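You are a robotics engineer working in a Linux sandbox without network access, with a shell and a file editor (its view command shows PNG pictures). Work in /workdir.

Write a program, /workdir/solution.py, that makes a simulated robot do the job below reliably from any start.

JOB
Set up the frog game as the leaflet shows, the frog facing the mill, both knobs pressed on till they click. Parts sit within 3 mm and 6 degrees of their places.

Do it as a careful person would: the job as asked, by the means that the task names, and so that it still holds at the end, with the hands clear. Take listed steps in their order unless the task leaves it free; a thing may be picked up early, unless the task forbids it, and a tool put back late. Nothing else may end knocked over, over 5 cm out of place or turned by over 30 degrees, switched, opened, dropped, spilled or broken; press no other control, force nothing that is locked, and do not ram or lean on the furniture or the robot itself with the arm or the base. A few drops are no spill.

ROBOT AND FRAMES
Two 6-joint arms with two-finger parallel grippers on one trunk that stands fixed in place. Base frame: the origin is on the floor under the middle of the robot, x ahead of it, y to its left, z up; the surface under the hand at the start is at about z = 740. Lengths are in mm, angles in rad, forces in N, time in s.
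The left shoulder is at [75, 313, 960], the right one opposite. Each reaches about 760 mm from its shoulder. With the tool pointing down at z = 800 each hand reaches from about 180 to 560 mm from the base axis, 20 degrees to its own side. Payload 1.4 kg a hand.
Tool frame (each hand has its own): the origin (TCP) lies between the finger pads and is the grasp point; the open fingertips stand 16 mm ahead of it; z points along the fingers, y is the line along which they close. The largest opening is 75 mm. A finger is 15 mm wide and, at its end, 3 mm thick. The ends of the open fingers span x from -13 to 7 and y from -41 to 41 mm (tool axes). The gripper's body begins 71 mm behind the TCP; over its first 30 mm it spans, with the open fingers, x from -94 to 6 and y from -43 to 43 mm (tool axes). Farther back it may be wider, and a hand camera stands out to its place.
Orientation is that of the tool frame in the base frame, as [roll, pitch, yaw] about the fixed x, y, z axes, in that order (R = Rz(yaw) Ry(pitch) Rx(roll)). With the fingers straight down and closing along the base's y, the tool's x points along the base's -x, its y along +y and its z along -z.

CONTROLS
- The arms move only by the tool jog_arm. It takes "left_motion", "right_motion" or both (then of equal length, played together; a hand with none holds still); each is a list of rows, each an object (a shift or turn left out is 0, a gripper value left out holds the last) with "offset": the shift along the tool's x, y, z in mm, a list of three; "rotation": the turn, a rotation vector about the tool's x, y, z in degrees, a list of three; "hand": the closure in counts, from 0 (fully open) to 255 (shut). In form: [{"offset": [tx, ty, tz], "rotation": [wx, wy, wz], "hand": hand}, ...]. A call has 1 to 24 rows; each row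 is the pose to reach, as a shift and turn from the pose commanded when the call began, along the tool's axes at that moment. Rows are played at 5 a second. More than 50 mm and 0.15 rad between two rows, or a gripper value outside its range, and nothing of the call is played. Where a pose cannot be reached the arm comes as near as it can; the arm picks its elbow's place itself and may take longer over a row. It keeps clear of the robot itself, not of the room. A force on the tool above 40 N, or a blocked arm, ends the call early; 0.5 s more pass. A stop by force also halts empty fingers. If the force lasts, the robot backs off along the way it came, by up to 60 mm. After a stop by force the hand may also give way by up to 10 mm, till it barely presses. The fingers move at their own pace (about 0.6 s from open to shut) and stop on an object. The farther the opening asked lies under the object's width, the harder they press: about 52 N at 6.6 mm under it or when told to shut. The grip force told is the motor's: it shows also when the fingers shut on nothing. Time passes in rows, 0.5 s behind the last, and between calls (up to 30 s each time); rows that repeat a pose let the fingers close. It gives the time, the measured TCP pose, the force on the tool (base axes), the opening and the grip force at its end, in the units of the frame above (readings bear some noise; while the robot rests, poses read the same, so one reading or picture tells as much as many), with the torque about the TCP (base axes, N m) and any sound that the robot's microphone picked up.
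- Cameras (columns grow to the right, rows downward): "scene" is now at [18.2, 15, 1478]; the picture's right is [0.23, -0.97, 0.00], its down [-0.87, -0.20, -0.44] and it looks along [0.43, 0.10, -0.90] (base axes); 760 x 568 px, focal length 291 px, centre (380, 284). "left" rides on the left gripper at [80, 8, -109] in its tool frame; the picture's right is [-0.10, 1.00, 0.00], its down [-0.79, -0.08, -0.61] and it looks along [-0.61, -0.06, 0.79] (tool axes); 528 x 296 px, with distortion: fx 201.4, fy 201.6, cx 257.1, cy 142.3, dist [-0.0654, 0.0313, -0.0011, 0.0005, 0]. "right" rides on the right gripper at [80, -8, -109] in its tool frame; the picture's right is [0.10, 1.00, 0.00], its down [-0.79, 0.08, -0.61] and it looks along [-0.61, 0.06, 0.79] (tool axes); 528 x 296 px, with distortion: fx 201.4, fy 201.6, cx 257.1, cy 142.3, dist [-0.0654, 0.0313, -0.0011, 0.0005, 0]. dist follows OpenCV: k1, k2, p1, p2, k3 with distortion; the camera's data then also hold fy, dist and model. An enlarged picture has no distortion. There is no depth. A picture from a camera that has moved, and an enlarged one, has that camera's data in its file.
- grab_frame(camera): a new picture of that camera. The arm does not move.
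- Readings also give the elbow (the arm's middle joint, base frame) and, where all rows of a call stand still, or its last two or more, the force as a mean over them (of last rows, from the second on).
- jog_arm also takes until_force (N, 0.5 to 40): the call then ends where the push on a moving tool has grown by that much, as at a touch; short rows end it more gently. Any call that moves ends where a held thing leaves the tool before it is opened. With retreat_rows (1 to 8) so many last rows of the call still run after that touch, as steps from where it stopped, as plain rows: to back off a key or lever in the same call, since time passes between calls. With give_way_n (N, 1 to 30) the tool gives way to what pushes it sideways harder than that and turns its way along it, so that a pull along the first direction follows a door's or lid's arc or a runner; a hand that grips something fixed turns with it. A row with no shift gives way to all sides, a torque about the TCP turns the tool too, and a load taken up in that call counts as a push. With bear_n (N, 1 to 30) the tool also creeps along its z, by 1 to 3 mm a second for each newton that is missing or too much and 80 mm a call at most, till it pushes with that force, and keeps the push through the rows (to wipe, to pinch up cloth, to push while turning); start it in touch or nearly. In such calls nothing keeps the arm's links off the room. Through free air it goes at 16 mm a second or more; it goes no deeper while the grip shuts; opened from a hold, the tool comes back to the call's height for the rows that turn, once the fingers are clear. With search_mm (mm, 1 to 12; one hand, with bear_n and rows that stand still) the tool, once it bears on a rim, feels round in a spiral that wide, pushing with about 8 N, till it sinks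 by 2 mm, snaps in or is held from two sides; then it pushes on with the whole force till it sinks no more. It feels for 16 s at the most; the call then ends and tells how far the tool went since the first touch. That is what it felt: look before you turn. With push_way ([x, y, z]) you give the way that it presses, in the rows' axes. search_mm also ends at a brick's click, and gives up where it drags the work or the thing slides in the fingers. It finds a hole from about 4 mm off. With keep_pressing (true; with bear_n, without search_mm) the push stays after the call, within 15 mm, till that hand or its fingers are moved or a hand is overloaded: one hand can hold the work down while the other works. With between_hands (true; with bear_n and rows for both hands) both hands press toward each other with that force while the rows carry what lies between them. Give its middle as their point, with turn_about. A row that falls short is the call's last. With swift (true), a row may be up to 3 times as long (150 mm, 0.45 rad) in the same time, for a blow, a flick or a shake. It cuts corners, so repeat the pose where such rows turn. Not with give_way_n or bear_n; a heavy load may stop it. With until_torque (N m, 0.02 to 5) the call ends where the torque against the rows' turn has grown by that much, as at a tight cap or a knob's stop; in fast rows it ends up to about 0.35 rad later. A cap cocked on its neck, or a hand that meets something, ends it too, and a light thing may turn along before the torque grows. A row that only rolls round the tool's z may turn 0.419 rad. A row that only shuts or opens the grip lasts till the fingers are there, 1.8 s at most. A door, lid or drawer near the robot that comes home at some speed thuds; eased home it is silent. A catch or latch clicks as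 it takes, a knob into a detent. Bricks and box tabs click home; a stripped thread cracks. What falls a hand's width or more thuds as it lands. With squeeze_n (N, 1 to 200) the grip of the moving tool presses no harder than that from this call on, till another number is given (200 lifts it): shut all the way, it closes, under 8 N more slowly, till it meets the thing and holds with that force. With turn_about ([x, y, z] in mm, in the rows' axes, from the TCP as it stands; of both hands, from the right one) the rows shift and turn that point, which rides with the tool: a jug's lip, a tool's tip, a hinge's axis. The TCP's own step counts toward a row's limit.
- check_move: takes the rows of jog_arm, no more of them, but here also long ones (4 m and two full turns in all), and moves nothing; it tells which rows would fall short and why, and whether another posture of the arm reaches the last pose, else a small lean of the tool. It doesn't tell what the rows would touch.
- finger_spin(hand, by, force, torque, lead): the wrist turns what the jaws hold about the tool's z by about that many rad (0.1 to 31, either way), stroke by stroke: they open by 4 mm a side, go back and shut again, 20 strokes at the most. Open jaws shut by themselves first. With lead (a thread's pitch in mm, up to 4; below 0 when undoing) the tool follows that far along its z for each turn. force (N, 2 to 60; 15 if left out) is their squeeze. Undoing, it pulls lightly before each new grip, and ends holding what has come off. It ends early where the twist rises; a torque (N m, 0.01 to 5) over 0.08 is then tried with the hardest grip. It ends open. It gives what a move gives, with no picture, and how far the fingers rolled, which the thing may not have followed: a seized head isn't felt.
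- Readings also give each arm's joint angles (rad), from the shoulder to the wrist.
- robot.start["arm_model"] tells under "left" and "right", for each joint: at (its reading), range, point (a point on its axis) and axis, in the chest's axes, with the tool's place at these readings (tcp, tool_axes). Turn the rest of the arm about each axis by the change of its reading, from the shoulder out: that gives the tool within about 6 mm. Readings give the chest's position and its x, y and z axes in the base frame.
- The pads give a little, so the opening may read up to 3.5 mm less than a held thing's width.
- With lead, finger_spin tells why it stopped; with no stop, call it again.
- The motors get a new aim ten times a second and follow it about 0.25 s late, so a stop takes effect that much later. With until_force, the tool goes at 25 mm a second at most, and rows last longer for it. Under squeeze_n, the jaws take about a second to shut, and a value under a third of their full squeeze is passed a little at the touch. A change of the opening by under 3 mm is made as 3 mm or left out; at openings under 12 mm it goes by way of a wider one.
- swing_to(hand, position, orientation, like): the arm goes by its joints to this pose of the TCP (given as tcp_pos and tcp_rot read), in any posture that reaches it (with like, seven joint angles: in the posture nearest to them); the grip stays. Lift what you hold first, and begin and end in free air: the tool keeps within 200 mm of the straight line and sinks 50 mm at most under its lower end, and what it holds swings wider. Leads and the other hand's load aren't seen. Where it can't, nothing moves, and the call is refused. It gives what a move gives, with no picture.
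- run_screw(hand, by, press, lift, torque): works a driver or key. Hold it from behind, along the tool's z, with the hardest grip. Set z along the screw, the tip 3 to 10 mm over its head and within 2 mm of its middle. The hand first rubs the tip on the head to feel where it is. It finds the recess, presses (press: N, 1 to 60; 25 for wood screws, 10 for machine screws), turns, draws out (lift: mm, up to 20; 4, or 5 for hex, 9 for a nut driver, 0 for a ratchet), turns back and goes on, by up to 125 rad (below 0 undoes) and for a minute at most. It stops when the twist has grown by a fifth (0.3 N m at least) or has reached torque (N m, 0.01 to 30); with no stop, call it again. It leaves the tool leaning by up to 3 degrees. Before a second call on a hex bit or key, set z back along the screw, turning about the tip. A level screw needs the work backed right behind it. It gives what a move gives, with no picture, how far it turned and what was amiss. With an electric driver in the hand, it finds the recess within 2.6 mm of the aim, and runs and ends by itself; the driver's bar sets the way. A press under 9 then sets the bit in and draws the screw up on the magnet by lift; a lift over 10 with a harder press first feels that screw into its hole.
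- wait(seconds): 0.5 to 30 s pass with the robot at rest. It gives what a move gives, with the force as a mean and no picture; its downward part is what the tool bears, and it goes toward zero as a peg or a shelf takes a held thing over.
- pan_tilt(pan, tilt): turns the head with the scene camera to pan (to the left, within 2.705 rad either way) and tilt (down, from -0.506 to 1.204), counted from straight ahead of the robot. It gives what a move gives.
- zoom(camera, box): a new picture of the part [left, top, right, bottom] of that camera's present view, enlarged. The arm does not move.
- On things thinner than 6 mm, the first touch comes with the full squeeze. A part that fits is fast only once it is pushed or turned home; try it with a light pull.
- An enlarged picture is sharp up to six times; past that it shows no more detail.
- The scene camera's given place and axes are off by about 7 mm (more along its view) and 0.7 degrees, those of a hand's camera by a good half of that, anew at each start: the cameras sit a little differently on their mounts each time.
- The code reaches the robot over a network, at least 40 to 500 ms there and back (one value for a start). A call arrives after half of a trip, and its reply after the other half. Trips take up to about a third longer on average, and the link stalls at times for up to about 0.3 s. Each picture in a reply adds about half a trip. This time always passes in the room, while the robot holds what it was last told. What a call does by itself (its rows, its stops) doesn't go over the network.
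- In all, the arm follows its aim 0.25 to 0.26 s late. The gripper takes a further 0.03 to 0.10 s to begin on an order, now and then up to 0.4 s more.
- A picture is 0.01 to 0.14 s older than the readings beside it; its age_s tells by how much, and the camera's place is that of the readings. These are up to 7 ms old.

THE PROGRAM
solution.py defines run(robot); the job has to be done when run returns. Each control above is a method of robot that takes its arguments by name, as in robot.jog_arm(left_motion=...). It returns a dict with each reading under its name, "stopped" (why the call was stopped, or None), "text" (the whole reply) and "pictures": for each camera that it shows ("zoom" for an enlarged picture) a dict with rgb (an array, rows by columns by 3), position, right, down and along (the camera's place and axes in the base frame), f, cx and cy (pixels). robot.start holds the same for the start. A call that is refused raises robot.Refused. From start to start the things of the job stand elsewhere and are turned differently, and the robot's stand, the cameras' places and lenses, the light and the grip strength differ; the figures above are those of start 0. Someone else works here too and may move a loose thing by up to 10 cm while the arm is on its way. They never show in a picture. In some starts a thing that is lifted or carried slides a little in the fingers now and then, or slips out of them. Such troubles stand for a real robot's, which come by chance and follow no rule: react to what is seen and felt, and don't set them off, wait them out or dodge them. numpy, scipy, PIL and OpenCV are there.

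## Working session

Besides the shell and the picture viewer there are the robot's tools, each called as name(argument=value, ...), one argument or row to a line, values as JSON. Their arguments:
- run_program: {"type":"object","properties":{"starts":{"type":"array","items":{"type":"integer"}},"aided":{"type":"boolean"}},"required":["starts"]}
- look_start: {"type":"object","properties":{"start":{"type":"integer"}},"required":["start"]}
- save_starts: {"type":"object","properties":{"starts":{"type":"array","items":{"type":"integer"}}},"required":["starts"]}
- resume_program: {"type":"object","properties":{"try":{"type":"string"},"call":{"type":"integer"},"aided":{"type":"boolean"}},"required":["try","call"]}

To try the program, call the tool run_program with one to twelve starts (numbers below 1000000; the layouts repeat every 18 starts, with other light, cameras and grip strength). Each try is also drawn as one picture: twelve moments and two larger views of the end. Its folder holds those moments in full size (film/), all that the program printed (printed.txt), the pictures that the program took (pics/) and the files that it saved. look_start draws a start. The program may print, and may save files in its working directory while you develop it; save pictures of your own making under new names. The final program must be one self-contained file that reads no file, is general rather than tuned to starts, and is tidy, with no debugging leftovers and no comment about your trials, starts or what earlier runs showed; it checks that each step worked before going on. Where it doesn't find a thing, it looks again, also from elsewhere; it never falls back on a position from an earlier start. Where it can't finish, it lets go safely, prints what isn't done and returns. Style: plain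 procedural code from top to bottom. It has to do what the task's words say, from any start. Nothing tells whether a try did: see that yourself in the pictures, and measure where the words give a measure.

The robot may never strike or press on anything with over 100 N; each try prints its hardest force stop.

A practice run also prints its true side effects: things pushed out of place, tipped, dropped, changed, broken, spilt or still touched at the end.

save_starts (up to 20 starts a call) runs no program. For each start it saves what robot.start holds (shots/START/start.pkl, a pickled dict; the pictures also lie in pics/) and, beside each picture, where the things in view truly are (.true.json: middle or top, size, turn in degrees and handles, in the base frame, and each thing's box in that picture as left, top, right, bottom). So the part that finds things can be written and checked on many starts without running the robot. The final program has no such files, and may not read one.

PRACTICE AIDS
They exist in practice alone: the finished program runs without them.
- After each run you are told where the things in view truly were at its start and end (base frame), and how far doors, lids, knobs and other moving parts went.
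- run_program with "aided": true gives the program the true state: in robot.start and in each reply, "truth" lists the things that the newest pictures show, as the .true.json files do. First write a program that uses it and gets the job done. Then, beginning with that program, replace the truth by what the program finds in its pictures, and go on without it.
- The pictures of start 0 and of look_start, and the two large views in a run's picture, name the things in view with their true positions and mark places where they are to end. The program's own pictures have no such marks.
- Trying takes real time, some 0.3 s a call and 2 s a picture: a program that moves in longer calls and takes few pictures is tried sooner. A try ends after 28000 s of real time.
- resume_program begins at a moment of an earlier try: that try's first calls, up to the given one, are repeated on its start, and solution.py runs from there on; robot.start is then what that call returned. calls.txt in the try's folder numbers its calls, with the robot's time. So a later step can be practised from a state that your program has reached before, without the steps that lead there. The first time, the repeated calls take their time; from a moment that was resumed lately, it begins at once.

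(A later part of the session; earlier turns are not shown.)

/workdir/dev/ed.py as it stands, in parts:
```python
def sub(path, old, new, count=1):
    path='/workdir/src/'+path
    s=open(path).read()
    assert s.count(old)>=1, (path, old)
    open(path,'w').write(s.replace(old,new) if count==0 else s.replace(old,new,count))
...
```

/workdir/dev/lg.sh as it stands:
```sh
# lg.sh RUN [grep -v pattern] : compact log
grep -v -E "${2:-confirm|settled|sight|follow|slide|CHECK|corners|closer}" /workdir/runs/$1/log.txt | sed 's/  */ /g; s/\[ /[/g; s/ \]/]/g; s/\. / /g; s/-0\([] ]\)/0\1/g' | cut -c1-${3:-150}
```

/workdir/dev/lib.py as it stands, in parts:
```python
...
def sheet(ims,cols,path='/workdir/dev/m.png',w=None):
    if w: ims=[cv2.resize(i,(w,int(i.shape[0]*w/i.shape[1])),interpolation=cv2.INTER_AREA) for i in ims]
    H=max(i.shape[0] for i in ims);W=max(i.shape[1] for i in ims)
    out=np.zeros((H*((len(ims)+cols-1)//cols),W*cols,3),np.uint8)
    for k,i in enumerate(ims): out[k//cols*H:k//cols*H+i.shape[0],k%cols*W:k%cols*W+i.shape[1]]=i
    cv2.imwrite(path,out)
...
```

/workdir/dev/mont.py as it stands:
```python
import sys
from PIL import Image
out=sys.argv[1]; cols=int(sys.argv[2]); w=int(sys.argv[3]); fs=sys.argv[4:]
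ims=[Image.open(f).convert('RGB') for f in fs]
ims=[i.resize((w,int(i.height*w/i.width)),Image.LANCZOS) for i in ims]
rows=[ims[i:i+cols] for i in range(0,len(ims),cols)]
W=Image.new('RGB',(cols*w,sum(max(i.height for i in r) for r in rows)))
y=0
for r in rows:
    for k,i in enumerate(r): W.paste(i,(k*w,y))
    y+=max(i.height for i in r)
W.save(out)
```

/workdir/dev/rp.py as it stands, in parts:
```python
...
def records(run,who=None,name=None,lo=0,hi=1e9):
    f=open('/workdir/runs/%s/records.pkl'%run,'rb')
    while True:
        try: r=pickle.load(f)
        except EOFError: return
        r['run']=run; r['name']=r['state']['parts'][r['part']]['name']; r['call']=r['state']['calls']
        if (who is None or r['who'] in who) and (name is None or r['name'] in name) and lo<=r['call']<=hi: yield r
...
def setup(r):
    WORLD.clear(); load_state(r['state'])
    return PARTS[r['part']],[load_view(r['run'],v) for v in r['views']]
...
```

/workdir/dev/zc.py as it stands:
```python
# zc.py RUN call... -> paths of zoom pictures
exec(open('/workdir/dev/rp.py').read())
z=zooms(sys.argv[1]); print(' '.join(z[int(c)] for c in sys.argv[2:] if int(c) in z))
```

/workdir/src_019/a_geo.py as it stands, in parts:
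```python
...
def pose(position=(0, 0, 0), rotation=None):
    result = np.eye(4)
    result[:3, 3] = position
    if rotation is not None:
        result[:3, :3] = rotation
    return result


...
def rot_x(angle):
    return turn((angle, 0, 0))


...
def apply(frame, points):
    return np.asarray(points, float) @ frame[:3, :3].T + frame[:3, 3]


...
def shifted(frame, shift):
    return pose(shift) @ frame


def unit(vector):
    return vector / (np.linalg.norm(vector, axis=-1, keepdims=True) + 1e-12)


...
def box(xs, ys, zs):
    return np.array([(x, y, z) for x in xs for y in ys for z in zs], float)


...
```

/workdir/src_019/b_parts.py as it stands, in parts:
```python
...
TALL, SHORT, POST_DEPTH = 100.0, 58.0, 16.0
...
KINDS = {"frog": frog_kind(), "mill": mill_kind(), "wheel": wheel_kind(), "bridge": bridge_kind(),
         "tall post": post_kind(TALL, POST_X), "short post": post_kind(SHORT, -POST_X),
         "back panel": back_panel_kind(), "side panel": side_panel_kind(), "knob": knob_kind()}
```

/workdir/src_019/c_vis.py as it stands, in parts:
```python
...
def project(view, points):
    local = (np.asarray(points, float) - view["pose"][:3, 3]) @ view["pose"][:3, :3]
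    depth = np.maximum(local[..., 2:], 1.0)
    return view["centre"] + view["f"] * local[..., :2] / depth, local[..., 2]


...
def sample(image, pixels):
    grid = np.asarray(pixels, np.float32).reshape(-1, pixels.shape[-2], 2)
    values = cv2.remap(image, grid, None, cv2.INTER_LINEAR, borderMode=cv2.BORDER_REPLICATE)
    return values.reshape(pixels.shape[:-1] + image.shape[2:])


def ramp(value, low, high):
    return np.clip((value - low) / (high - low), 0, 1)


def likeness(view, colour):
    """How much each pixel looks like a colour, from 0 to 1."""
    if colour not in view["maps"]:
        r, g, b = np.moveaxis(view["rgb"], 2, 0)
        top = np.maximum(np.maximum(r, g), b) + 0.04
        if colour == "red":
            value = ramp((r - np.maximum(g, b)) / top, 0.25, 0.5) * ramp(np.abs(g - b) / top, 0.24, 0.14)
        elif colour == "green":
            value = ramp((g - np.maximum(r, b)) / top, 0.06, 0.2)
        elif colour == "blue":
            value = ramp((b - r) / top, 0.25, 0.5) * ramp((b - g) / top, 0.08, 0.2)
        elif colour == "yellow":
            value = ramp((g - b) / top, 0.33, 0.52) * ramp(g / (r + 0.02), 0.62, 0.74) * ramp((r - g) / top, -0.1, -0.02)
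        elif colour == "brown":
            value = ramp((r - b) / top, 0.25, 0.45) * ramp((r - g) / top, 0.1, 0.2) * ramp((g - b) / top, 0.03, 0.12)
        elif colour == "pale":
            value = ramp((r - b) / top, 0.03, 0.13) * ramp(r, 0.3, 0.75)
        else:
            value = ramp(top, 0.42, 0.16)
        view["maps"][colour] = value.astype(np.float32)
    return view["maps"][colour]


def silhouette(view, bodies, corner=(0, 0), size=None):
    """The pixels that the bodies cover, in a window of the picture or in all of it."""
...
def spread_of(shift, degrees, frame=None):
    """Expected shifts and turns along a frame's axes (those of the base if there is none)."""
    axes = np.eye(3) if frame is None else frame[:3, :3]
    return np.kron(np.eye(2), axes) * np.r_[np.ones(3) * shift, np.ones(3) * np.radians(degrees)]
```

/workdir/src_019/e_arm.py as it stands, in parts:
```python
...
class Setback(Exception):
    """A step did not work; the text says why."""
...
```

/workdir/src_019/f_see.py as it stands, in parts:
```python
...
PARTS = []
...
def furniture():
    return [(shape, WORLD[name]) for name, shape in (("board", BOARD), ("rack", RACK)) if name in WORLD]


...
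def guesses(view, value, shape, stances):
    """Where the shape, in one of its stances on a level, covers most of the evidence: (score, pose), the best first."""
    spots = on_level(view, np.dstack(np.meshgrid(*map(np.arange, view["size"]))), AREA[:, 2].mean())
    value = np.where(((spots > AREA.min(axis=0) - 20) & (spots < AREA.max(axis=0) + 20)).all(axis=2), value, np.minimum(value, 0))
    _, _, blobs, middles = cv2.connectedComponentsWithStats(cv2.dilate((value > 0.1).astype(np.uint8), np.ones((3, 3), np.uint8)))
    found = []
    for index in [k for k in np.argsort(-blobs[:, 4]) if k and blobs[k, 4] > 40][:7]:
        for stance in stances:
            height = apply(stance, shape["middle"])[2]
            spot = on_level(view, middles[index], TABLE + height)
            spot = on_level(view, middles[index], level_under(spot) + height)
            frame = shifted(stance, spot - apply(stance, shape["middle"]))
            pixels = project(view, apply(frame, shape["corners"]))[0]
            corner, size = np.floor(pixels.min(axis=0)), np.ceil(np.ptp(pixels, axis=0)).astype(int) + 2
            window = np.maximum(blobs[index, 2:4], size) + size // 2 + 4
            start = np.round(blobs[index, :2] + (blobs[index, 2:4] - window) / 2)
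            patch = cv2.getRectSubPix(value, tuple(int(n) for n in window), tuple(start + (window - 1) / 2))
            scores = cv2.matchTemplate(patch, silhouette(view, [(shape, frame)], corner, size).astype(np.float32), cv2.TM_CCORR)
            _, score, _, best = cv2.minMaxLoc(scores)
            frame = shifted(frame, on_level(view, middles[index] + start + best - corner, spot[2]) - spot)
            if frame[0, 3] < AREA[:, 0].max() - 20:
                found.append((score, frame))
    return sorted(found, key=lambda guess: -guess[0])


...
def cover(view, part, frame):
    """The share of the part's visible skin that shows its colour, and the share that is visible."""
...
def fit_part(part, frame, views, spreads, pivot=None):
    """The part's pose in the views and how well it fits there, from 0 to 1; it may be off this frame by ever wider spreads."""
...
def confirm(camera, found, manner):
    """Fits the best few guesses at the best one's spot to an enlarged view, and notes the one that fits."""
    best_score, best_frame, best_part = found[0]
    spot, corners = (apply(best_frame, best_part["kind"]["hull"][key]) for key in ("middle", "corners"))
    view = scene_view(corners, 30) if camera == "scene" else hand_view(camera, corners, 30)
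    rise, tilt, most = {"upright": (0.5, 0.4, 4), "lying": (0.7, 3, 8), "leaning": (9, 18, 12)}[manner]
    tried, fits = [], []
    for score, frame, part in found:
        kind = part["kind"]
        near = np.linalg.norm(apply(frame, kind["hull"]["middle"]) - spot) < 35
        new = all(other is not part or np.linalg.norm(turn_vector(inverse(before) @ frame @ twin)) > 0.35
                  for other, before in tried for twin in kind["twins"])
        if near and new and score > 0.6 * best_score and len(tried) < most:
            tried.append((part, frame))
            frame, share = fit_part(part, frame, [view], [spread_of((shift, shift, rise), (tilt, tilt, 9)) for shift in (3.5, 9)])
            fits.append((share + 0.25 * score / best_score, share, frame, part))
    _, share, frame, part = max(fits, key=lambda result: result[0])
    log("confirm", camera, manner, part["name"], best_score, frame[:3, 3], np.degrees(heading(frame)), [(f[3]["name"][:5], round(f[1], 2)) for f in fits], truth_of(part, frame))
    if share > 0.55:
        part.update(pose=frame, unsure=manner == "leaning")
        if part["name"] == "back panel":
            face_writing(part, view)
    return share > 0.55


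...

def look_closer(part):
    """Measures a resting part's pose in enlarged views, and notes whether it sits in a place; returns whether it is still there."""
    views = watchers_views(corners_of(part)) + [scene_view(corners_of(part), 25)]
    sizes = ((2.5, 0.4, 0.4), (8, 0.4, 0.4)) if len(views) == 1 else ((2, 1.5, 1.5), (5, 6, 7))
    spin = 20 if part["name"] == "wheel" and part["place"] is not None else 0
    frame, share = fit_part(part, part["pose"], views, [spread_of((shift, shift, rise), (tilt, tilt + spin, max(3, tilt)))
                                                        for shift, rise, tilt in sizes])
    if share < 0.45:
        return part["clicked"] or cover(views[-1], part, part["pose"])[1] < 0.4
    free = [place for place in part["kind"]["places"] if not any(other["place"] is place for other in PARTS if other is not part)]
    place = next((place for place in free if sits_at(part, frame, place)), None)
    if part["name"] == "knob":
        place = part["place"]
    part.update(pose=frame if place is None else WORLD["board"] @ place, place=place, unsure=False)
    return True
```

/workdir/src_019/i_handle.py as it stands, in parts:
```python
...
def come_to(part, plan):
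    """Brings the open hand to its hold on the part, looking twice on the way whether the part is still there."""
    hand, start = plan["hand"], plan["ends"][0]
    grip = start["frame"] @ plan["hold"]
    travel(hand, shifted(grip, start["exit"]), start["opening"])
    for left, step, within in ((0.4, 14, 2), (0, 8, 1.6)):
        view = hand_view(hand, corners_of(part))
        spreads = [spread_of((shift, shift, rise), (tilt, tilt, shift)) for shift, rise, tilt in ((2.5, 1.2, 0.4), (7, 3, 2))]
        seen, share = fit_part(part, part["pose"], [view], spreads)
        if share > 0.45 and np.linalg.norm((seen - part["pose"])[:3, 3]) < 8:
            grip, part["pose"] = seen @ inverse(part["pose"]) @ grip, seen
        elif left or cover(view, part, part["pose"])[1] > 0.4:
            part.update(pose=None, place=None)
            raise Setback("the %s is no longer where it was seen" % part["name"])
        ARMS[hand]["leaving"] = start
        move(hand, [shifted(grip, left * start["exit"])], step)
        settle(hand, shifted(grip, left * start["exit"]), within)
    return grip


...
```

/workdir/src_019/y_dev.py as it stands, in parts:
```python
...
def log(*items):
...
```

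View /workdir/dev/m.png

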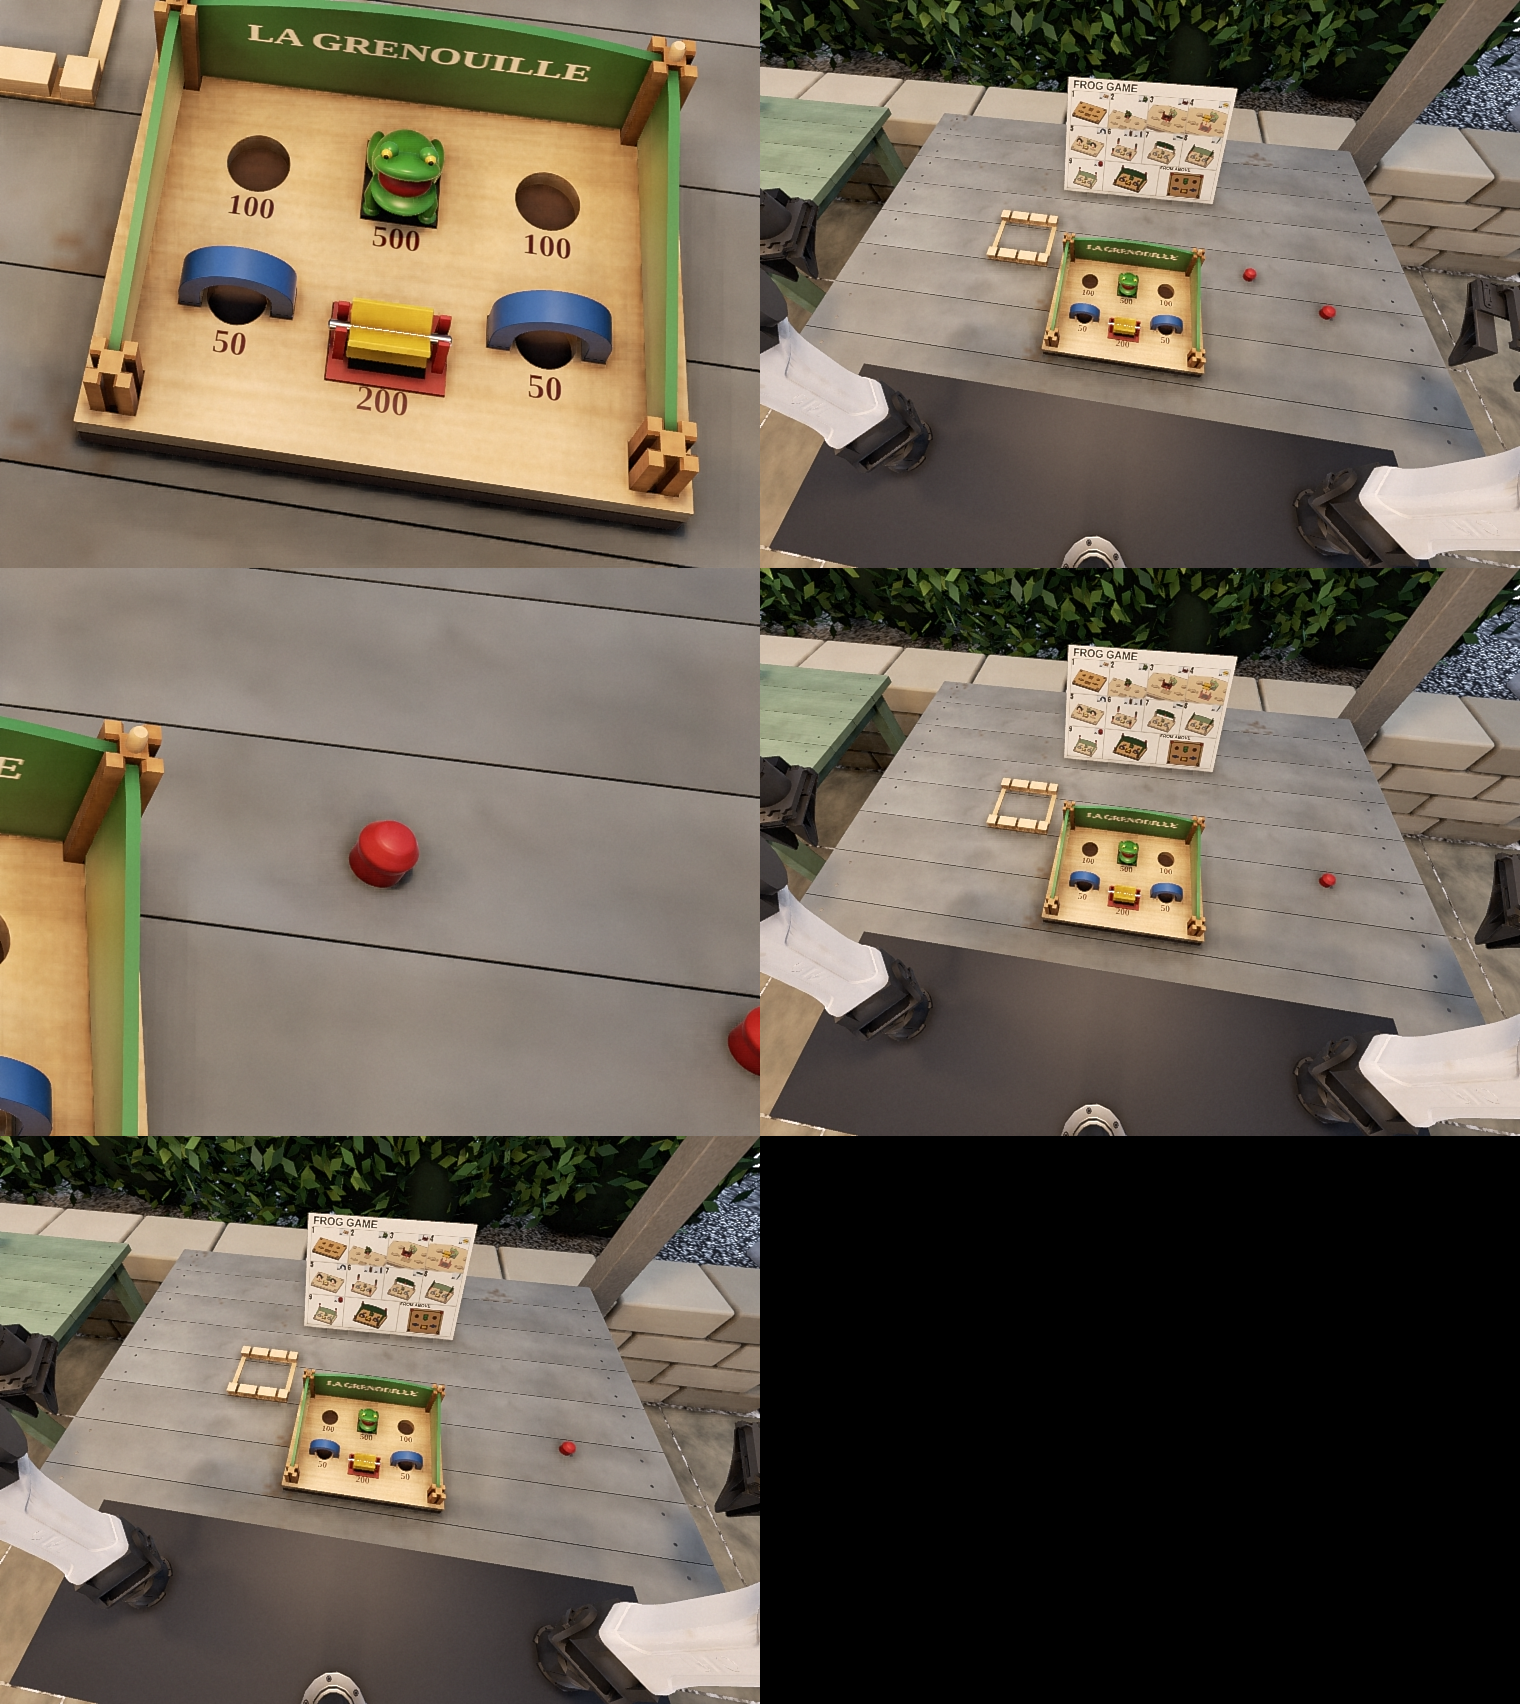

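```bash
cd /workdir; python dev/mont.py dev/m.png 2 640 runs/019_start26/film/10_1045s.png runs/019_start26/film/11_1241s.png  $(python dev/zc.py 019_start26 816 819); cat runs/019_start26/printed.txt | tail -5; tail -12 runs/019_start26/log.txt | cut -c1-200
```

```text
Setback: no knob is to be seen
Setback: no knob is to be seen
Setback: no knob is to be seen
Setback: no knob is to be seen
Not done: a knob is not in its place
984 follow board [451.8 -22.7 774. ] 0.28 0.89
984 slide left 5.67 [-6.1  1.   2. ] [ 2.7 -1.2  2.3 -0.3 -0.8  0.9]
984 slide right 5.52 [-7.3 -0.5  1.5] [ 2.8  0.4  1.6  0.1 -1.  -0.8]
986 follow board [501.  -22.7 774. ] -0.01 0.80
986 slide left 5.59 [-6.4  0.5  0.4] [ 2.1 -1.9  3.1 -0.  -1.5  1. ]
986 slide right 5.39 [-7.3 -0.4 -0.6] [ 2.6  0.6  1.7  0.2 -1.1 -0.4]
988 follow board [543.2 -22.9 774. ] -0.18 0.71
988 slide left 4.92 [-6.4  1.2 -0.3] [ 2.2 -1.9  2.  -0.3 -0.5  0.8]
988 slide right 4.87 [-6.9 -0.9 -0.6] [ 3.1 -0.2  0.5  0.1 -0.5 -0.6]
992 CHECKPOINT 1239.90 2798.81 153.79
993 follow board [543.2 -22.8 774. ] -0.11 0.96
994 END (knob) 1239.90
```

View /workdir/dev/m.png

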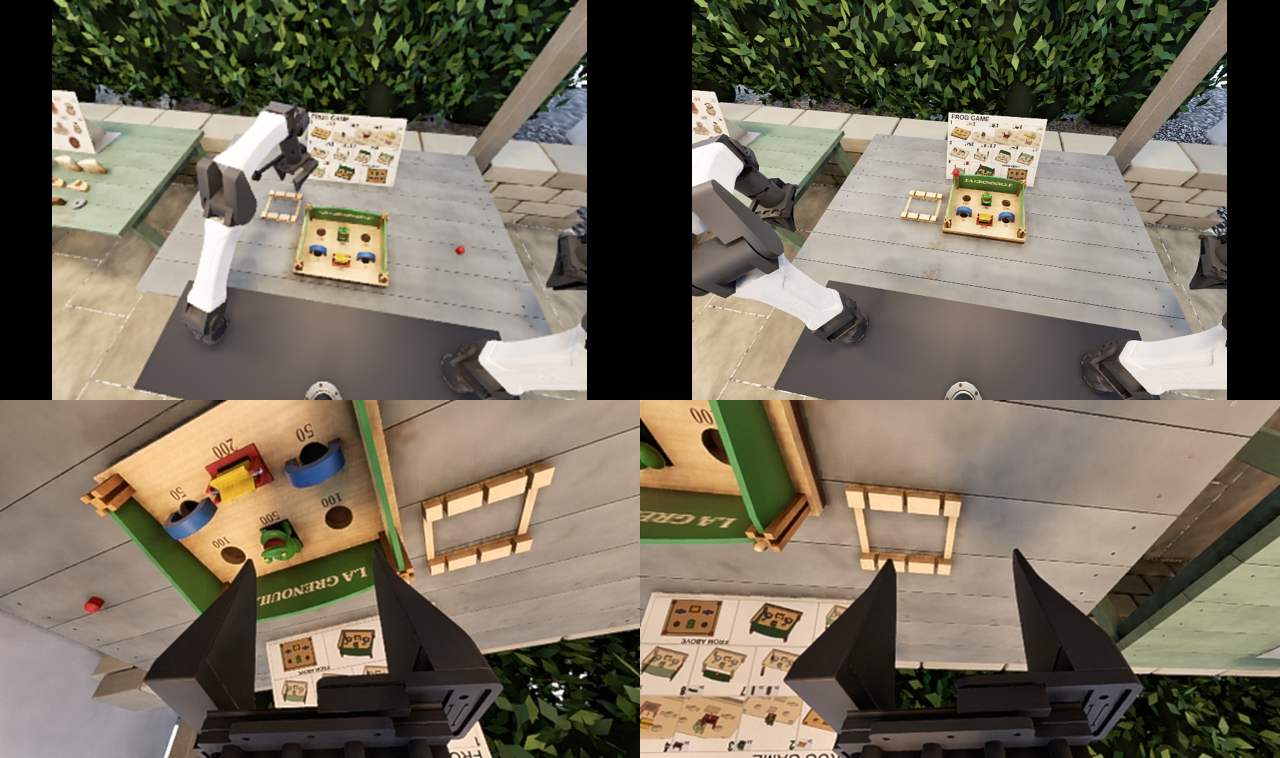

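```bash
cd /workdir; sh dev/lg.sh 019_start22 "settled|sight|TEXT" 200 | awk '$1<=45' | grep -i "post\|STEP"; sh dev/lg.sh 019_start22 "settled|sight|TEXT|slid|dip|hold |follow" 200 | awk '$1>=340 && $1<=455'
```

```text
2 STEP survey 1
20 confirm scene upright tall post 185.34 [519.3 411.4 740.] -145.33 ((tall 0.43) (tall 0.49) (tall 0.32)) [-46.6 -26.9 0.5]
21 confirm scene upright tall post 158.13 [769.7 351.3 740.2] -172.63 ((tall 0.51) (tall 0.83) (tall 0.51)) [-4.2 7.4 0.7]
22 confirm scene upright short post 109.64 [371.7 345.7 740.] -101.64 ((short 0.95) (short 0.47) (short 0.95)) [-4.4 4.7 0.]
23 confirm scene upright short post 68.06 [592.8 471 740.1] -146.58 ((short 0.69) (short 0.79)) [76.7 72 0.1]
24 confirm scene lying tall post 123.93 [510 405.7 740.2] -139.27 ((tall 0.47) (tall 0.53)) [-51.8 -31.2 0.5]
24 STEP learn left 1
39 STEP learn right 1
340 rests [0.6 0.1 1.1] [0.7 -0.2 -0.6]
348 fit look_closer bridge 0.81 0 ((l 0.78 139) (s 0.85 123)) [1.6 -0.5 0.3 0 -1.1 -0.7] [1.2 -1.5 0.3]
348 DONE bridge True True
349 CHECKPOINT 585.20 1225.89 72.59
351 STEP tall post at [102 -142.] 1
352 fit look_closer tall post 0.52 0 ((s 0.52 150)) [2.3 0.3 0.1 0.3 0.4 -4.4] [-51.5 -37 0.6]
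352 PLAN tall post left 4.51 True 24 [-4.3 0 45.] [7.7 0 -6.4] (46 46)
355 fit come_to tall post 0.51 0 ((l 0.51 150)) [-0.5 -0.2 1.4 -0.3 0.1 1.8] [-51.9 -37 2.]
357 fit come_to tall post 0.62 0 ((l 0.62 150)) [-1.2 -0.6 -0.7 0.3 -0.5 -5.2] [-53.5 -37.8 1.3]
360 grasp 23.20 24
363 corners ((10 [-1 -1]) (10 [1 -1]) (10 [-1 1]) (-1.09 [1 1]))
365 watch right 51 1.42 [-179.6 -76.1 136.] [3.4 7.3 -6.]
379 sink [1 0.7 4.] [-0.1 -0.3 0.2] [-3.1 1.2 -0.7]
380 sink [1 0.5 0.1] [0.1 -0.3 0.3] [-1.7 1.3 4.]
383 rests [0.4 0.1 1.4] [0.3 -0.2 0.]
391 fit look_closer tall post 0.44 1 ((r 0.52 150) (s 0.44 150)) [1.2 1 -14.4 1.3 -1.2 0.6] [-292.6 -501.1 4.1]
391 DONE tall post False False
392 CHECKPOINT 661.50 1400.48 80.97
395 fit look_closer tall post 0.46 1 ((s 0.50 150)) [-29.7 10.4 -0.1 0.3 -0.1 -1.1] [-322.6 -490.7 18.4]
395 STEP tall post at [102 -142.] 2
395 watch right 121 1.36 [-71 -82 135.5] [-1.7 6.2 -7.6]
399 fit look_closer tall post 0.25 0 ((s 0.49 150) (r 0.01 150)) [0.6 0.6 -0.4 0.8 0.3 0.4] [-321.7 -490.9 18.]
400 SETBACK the tall post is no longer where it was seen 
400 CHECKPOINT 676.70 1423.56 83.23
403 fit look_closer tall post 0.45 1 ((s 0.49 150)) [-29.8 10.4 -0.1 0.3 -0.1 -1.2] [-322.6 -490.7 18.4]
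404 confirm scene upright tall post 27.39 [559.8 444.5 740.] -139.16 ((tall 0.56)) [-4.3 2.4 0.5]
404 STEP tall post at [102 -142.] 3
405 fit look_closer tall post 0.56 0 ((s 0.56 150)) [-0.4 0 0 0.3 0 -0.] [-4.7 2.1 0.5]
405 PLAN tall post left 5.52 True 24 [-4.3 0 45.] [7.7 0 -6.4] (46 46)
407 fit come_to tall post 0.86 0 ((l 0.86 150)) [-0.2 0.7 -1.7 -0.1 0 -6.6] [-5 2.9 -1.2]
409 fit come_to tall post 0.82 0 ((l 0.82 150)) [2.5 0.8 1.7 -0.2 -0.2 -2.7] [-2.7 3.9 0.5]
412 grasp 23.20 24
415 corners ((10 [-1 -1]) (10 [-1 1]) (9.47 [1 -1]) (-2.28 [1 1]))
417 travel miss left [-4.7 -5.7 23.3] [477.5 -146.8 836.1]
417 watch right 50 1.33 [-134.6 -108.1 173.1] [6.4 -0.6 -7.6]
427 SETBACK the tall post sits askew in the hand 
438 CHECKPOINT 743.10 1585.67 88.46
441 fit look_closer tall post 0.13 0 ((s 0.13 150)) [0 0 0 0 0 0.] [-45.9 -10.3 44.4]
441 lost tall post 0.49 1.00
442 fit look_closer short post 0.00 0 ((s 0.00 150)) [0 0 0 0 0 0.] [218.4 125.4 0.1]
442 lost short post 0.00 1.00
443 fit look_closer tall post 0.47 1 ((s 0.51 150)) [-29.9 10.1 -0.1 0.3 -0.2 -1.4] [-322.7 -492 18.4]
444 confirm scene upright short post 98.85 [436.1 444.2 740.] -165.00 ((short 0.27) (short 0.28) (short 0.26)) [61.7 98.7 0.]
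445 confirm scene upright short post 45.97 [478.6 438 740.] -180.00 ((short 0.25) (short 0.28) (short 0.22)) [104.3 92.5 0.]
446 confirm scene lying short post 184.01 [418.7 456.9 750.5] 179.20 ((short 0.79) (short 0.80) (short 0.80) (short 0.79) (short 0.80) (short 0.79)) [73.3 110.6 -17.1]
446 STEP tall post at [102 -142.] 4
446 watch right 121 1.36 [-71 -82 135.5] [-1.7 6.2 -7.6]
450 fit look_closer tall post 0.25 0 ((s 0.48 150) (r 0.02 150)) [1.2 0.4 -0.3 0.7 -0.2 0.3] [-321.7 -492.2 18.]
451 SETBACK the tall post is no longer where it was seen 
451 CHECKPOINT 763.20 1618.61 92.59
454 fit look_closer tall post 0.48 1 ((s 0.52 150)) [-29.9 10.1 -0.1 0.3 -0.2 -1.3] [-322.7 -492 18.4]
454 STEP tall post at [102 -142.] 5
454 watch right 121 1.36 [-71 -82 135.5] [-1.7 6.2 -7.6]
```

```bash
cd /workdir; python dev/mont.py dev/m.png 3 500 $(python dev/zc.py 019_start22 19 20 23) runs/019_start22/fit_352* runs/019_start22/fit_355* runs/019_start22/fit_357*
```

```text
(no output)
```

View /workdir/dev/m.png

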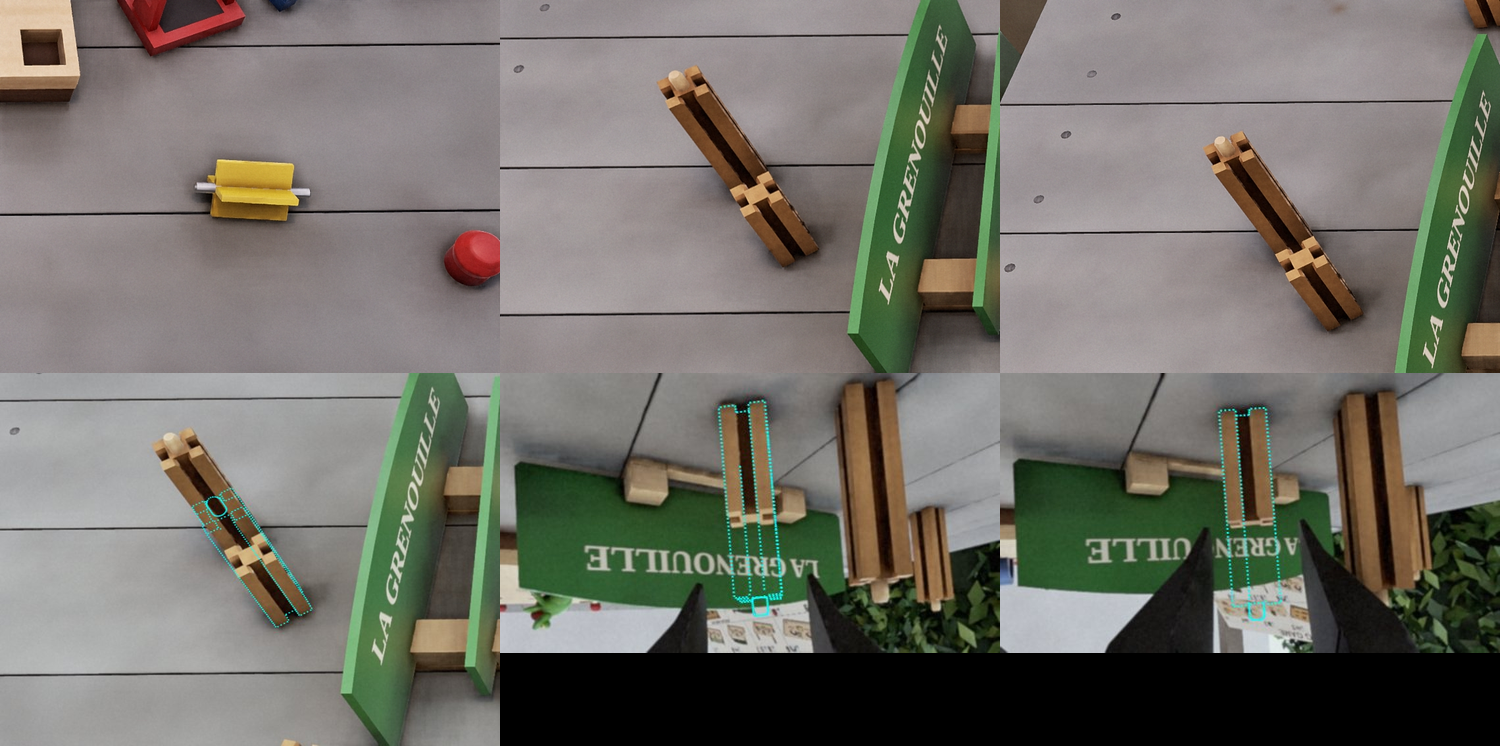

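```bash
cd /workdir; cat > dev/c3.py <<'E'
exec(open('/workdir/dev/rp.py').read())
import collections
S=collections.defaultdict(list);C=collections.defaultdict(list)
for run in sys.argv[1:]:
  for r in records(run,['come_to','look_closer','confirm']):
    if isinstance(r['truth'],str) or np.linalg.norm(r['truth'])>9: continue
    if r['who']=='confirm' and r['best'][1]<0.6: continue
    part,views=setup(r)
    S[r['who'],r['name']].append(r['best'][1])
    for v in views:
        c,vis=cover(v,part,r['best'][0])
        if vis>0.2: C[r['who'],r['name']].append(c)
for k in sorted(S): print(k,len(S[k]),np.percentile(S[k],[0,5,25,50]).round(2),np.percentile(C[k],[0,5,25,50]).round(2))
E
python dev/c3.py 019_start15 019_start17 019_start20 019_start21 019_start23 019_start24 019_start28 019_start29
```

```text
('come_to', 'back panel') 22 [0.85 0.86 0.89 0.91] [0.91 0.92 1.   1.  ]
('come_to', 'bridge') 37 [0.64 0.65 0.78 0.89] [0.95 0.96 1.   1.  ]
('come_to', 'frog') 16 [0.65 0.66 0.68 0.71] [0.96 0.97 0.97 0.97]
('come_to', 'knob') 32 [0.   0.73 0.78 0.84] [0.95 0.99 1.   1.  ]
('come_to', 'mill') 16 [0.8  0.8  0.84 0.86] [0.69 0.69 0.7  0.71]
('come_to', 'short post') 34 [0.86 0.89 0.92 0.93] [0.96 0.97 1.   1.  ]
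('come_to', 'side panel') 32 [0.76 0.86 0.91 0.93] [1. 1. 1. 1.]
('come_to', 'tall post') 32 [0.69 0.74 0.82 0.86] [0.81 0.88 0.95 0.98]
('come_to', 'wheel') 22 [0.59 0.61 0.63 0.64] [0.97 0.97 0.99 0.99]
('confirm', 'back panel') 10 [0.88 0.88 0.91 0.91] [0.97 0.98 0.99 0.99]
('confirm', 'bridge') 24 [0.75 0.75 0.78 0.8 ] [0.98 0.99 1.   1.  ]
('confirm', 'frog') 12 [0.78 0.78 0.79 0.83] [0.98 0.98 0.98 0.98]
('confirm', 'knob') 8 [0.84 0.84 0.87 0.9 ] [1. 1. 1. 1.]
('confirm', 'mill') 12 [0.88 0.88 0.88 0.89] [0.72 0.72 0.72 0.74]
('confirm', 'short post') 25 [0.64 0.78 0.9  0.93] [0.75 0.98 1.   1.  ]
('confirm', 'side panel') 8 [0.87 0.87 0.88 0.89] [1. 1. 1. 1.]
('confirm', 'tall post') 23 [0.62 0.65 0.77 0.81] [0.92 0.92 0.97 0.98]
('confirm', 'wheel') 10 [0.62 0.62 0.62 0.65] [0.93 0.94 0.99 0.99]
('look_closer', 'back panel') 19 [0.86 0.86 0.9  0.94] [0.56 0.63 0.76 0.91]
('look_closer', 'bridge') 36 [0.71 0.72 0.78 0.82] [0.5  0.52 0.6  0.78]
('look_closer', 'frog') 16 [0.62 0.63 0.68 0.74] [0.96 0.97 0.97 0.98]
('look_closer', 'knob') 31 [0.81 0.83 0.85 0.86] [1. 1. 1. 1.]
('look_closer', 'mill') 16 [0.82 0.83 0.86 0.88] [0.64 0.65 0.66 0.73]
('look_closer', 'short post') 34 [0.38 0.76 0.92 0.94] [0.47 0.91 0.99 1.  ]
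('look_closer', 'side panel') 32 [0.83 0.87 0.94 0.94] [0.95 0.96 0.99 1.  ]
('look_closer', 'tall post') 35 [0.67 0.76 0.8  0.82] [0.94 0.96 0.98 0.99]
('look_closer', 'wheel') 16 [0.49 0.58 0.66 0.71] [0.58 0.88 0.97 0.98]
```

```bash
cd /workdir; cat > dev/c4.py <<'E'
exec(open('/workdir/dev/rp.py').read())
ims=[]
for run,lo,hi in (('019_start30',438,465),('019_start15',400,600)):
  for r in list(records(run,['come_to','look_closer'],['short post'],lo,hi))[:6]:
    part,views=setup(r)
    for v in views[:2]:
        for z in ((58,) if r['best'][0][2,2]>0.9 else (0,58)):
            c=apply(r['best'][0],(0,0,z)); u,d=project(v,c); s=int(24*v['f']/d)
            im=cv2.getRectSubPix((np.clip(v['rgb'],0,1)**0.8*255).astype(np.uint8)[...,::-1].copy(),(2*s,2*s),tuple(map(float,u)))
            im=cv2.resize(im,(220,220),interpolation=cv2.INTER_CUBIC); cv2.putText(im,'%d %s z%d'%(r['call'],v['camera'],z),(2,12),0,.45,(255,255,0)); ims.append(im)
sheet(ims[:18],6)
E
python dev/c4.py
```

```text
(no output)
```

View /workdir/dev/m.png

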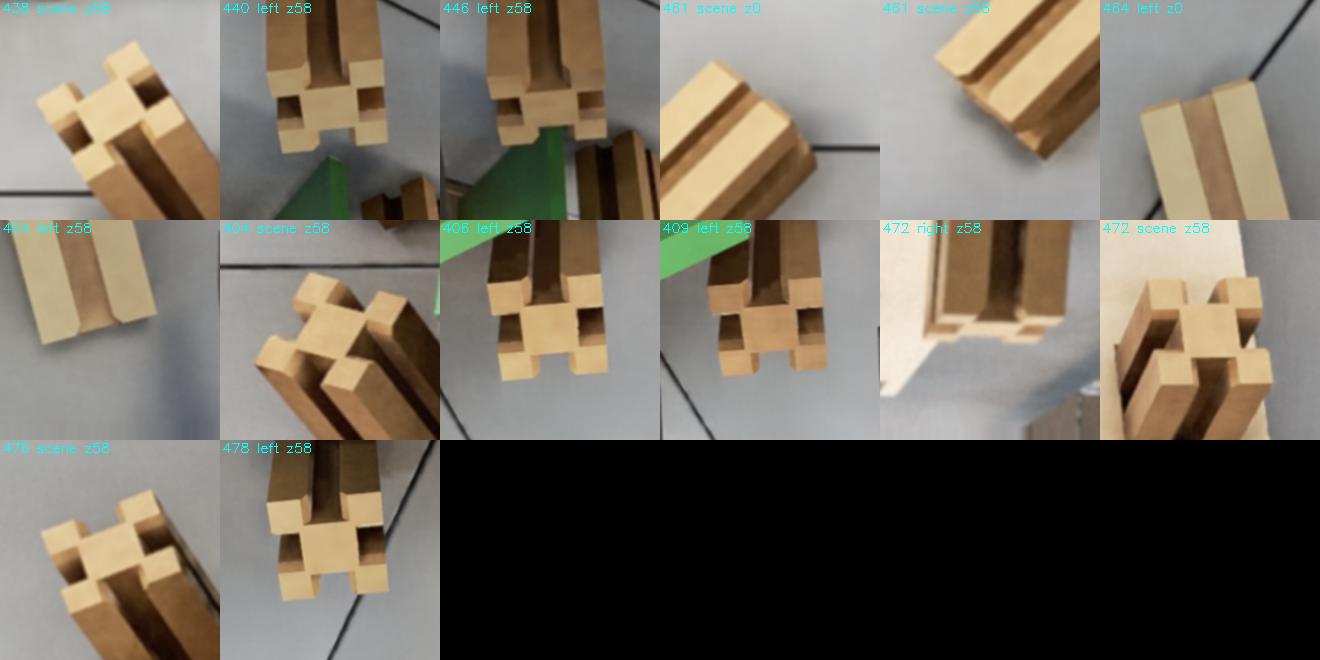

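```bash
cd /workdir; cat > /tmp/e1.py <<'E'
exec(open('/workdir/dev/ed.py').read())
sub('c_vis.py','''            value = ramp((r - b) / top, 0.25, 0.45) * ramp((r - g) / top, 0.1, 0.2) * ramp((g - b) / top, 0.03, 0.12)
''','''            # Lit from above it is nearly as pale as the board and the rack, so that tint counts only away from them.
            away = 1 - cv2.dilate(silhouette(view, furniture()), np.ones((9, 9), np.uint8))
            value = ramp((r - b) / top + 0.08 * away, 0.25, 0.45) * ramp((r - g) / top + 0.06 * away, 0.1, 0.2) * ramp((g - b) / top, 0.03, 0.12)
''')
sub('f_see.py','''            pixels = project(view, apply(frame, shape["corners"]))[0]
''','''            nearer = shifted(frame, 10 * unit((view["pose"][:3, 3] - spot) * (1, 1, 0)))
            pixels = project(view, np.vstack([apply(place, shape["corners"]) for place in (frame, nearer)]))[0]
''')
sub('f_see.py','''            scores = cv2.matchTemplate(patch, silhouette(view, [(shape, frame)], corner, size).astype(np.float32), cv2.TM_CCORR)
''','''            inside, before = (silhouette(view, [(shape, place)], corner, size).astype(np.float32) for place in (frame, nearer))
            # Of two like things in line, the nearer is wholly seen, so evidence just before a guess counts against it.
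            scores = (cv2.matchTemplate(patch, inside, cv2.TM_CCORR)
                      - cv2.matchTemplate(np.maximum(patch, 0), before * (1 - inside), cv2.TM_CCORR))
''')
sub('f_see.py','''        if near and new and score > 0.6 * best_score and len(tried) < most:''','''        if near and new and score > 0.45 * best_score and sum(other is part for other, _ in tried) < most:''')
sub('f_see.py','''{"upright": (0.5, 0.4, 4), "lying": (0.7, 3, 8), "leaning": (9, 18, 12)}''','''{"upright": (0.5, 0.4, 3), "lying": (0.7, 3, 8), "leaning": (9, 18, 12)}''')
sub('f_see.py','''unsure=manner == "leaning")''','''unsure=manner != "upright")''')
sub('f_see.py','''def look_closer(part):''','''def mistaken(part, views, share):
    """Whether a loose post fits the views clearly better as one of the other length; if so, it is noted as that."""
    was, name = {key: part[key] for key in ("name", "kind")}, {"tall post": "short post", "short post": "tall post"}.get(part["name"])
    rivals = [other for other in PARTS if other["name"] == name and other["place"] is None]
    if not rivals or share > 0.87:
        return False
    part.update(name=name, kind=KINDS[name])
    lengthwise = 1 if part["pose"][2, 2] > 0.7 else 25
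    frame, other_share = fit_part(part, part["pose"], views, [spread_of((3, 3, lengthwise), (1, 1, 4), part["pose"])])
    if other_share < max(share + 0.06, 0.6):
        part.update(was)
        return False
    log("MISTAKEN", was["name"], share, other_share)
    part.update(pose=frame, place=None, chosen=False, unsure=True, tried=[])
    for rival in rivals:
        rival["pose"] = None
    rivals[0].update(was, chosen=False, tried=[])
    return True


def right_end_up(frame, views):
    """A lying short post's pose, turned so that its top is the end where the grooves' mouths are wider."""
    face = max(KINDS["short post"]["twins"], key=lambda twin: (frame @ twin)[2, 0])
    points = apply(frame @ face, box([12], (4.2, -4.2, 8, -8), (0.7, 5, SHORT - 5, SHORT - 0.7)))
    wider = 0.0
    for view in views:
        shade = np.log(sample(view["rgb"], project(view, points)[0]).sum(axis=1) + 0.05).reshape(2, 2, 4).mean(axis=1)
        wider += (shade[1] - shade[0]) @ (-1, 1, -1, 1)
        log("mouths", view["camera"], (shade[1] - shade[0]) * 100)
    return frame if wider > 0 else frame @ pose(SHORT * Z, rot_x(np.pi))


def look_closer(part):''')
sub('f_see.py','''    if share < 0.45:
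        return part["clicked"] or cover(views[-1], part, part["pose"])[1] < 0.4
''','''    if mistaken(part, views, share):
        raise Setback("a post was taken for one of the other length")
    if share < 0.45:
        return part["clicked"] or cover(views[-1], part, part["pose"])[1] < 0.4
    if part["name"] == "short post" and abs(frame[2, 2]) < 0.5 and len(views) > 1:
        frame = right_end_up(frame, views)
''')
sub('i_handle.py','''        if share > 0.45 and np.linalg.norm''','''        if left and mistaken(part, [view], share):
            raise Setback("a post was taken for one of the other length")
        if share > 0.45 and np.linalg.norm''')
E
python /tmp/e1.py; grep -n "def box" -A6 src/a_geo.py; cat dev/g5.py | head -40; sed -n 1,60p src/h_board.py
```

```text
76:def box(xs, ys, zs):
77-    return np.array([(x, y, z) for x in xs for y in ys for z in zs], float)
78-
79-
80-def prism(outline, axis, ends):
81-    """A convex outline drawn out along the axis (0, 1 or 2)."""
82-    return np.vstack([np.insert(np.array(outline, float), axis, end, axis=1) for end in ends])
from g1 import *
idx=[(i,d[1]) for i,d in enumerate(D) if d[1] in('side_wide','back_wide')]
print([(i,n,hview(i)['pose'][:3,3].round()) for i,n in idx])
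I=pose((540,0,745))
a=rect(sview(9),I,0,2,(-145,145),(-10,105),313,4)
b=rect(sview(8),I,0,2,(-145,145),(-10,105),213,4)
c=rect(sview(8),pose((540,0,0)),1,0,(150,350),(-75,75),765,3)
sheet([a,b,c],1)

# ---------------------------------------------------------------- getting ready, and sliding the board

WORK_X = 375.0  # with the board's middle here, the arms reach its back posts
# Poses from which the left hand's camera looks at the board to learn the arm's errors: (x, y, z) from the board, yaw, lean.
LOOKS = [((-200, 175, 150), -2.0, 0.4), ((-140, 255, 170), -1.9, -0.4), ((-270, 45, 100), -1.5, -0.2), ((-200, 45, 110), 0.5, -0.3),
         ((-120, 95, 100), 0.4, 0.9), ((30, 35, 110), -0.3, 0.7), ((50, 245, 170), -1.0, 0.8)]


def get_ready(robot):
    pictures = robot.start["pictures"]
    WORLD.update({"robot": robot, "scene error": np.eye(4), "gains": {name: grey_gains(view_of(pictures[name])) for name in pictures}})
    take_readings(robot.start)
    for hand, arm in ARMS.items():
        view = view_of(pictures[hand])
        arm["mount"] = {"pose": inverse(arm["read"]) @ view["pose"], "f": 0.97 * view["f"], "centre": view["centre"], "size": view["size"]}
        set_errors(hand, ERROR_MEAN)
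        hold_still(hand)
    PARTS[:] = [{"name": name, "kind": kind, "pose": None, "place": None, "unsure": False, "chosen": False, "clicked": False, "tried": []}
                for name, kind in KINDS.items() for _ in kind["places"]]


def survey():
    """Finds the board, which also puts the scene camera's pose right, and the parts."""
    for hand in SIDES:
        park(hand)
    for pan, tilt in ((0.0, 1.03), (0.15, 0.92), (-0.15, 1.12)):
        WORLD["robot"].pan_tilt(pan=pan, tilt=tilt)
        WORLD["overview"] = dict(view_of(WORLD["robot"].grab_frame(camera="scene")["pictures"]["scene"]), camera="scene")
        seen = find_board(scene_view(None))
        if seen is not None:
            WORLD["board"] = WORLD["home"] = pose((seen[0, 3], seen[1, 3], TABLE + BOARD_HEIGHT), rot_z(heading(seen)))
            WORLD["scene error"] = WORLD["board"] @ inverse(seen)
            WORLD["overview"]["pose"] = WORLD["scene error"] @ WORLD["overview"]["pose"]
            find_leaflet()
            find_parts(scene_view(None))
            return
    raise Setback("the board is not to be seen")


def learn_arm(hand):
    """Shows the board to the hand's camera from several sides, to learn how the arm's readings err."""
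    side = SIDES[hand]
    for offset, yaw, lean in LOOKS:
        tool = upright_tool(WORLD["board"][:3, 3] + np.multiply(offset, (1, side, 1)), side * yaw, lean)
        if reach(hand, tool)[1] > 5:
            travel(hand, tool, WIDEST)
            sight_board(hand)
    park(hand)


def slide_board(goal, grips):
    """Slides the board to the goal in strokes; grips holds the tools' poses in the board's frame.

    The wrists are soft, so each arm is told the force it has to bring, which grows while the board lags.
    The board sticks when it is nudged, so all strokes are long ones.
    """
    way = unit(goal[:3, 3] - WORLD["board"][:3, 3])
    forces = dict.fromkeys(SIDES, 3.0)
    for _ in range(12):
```

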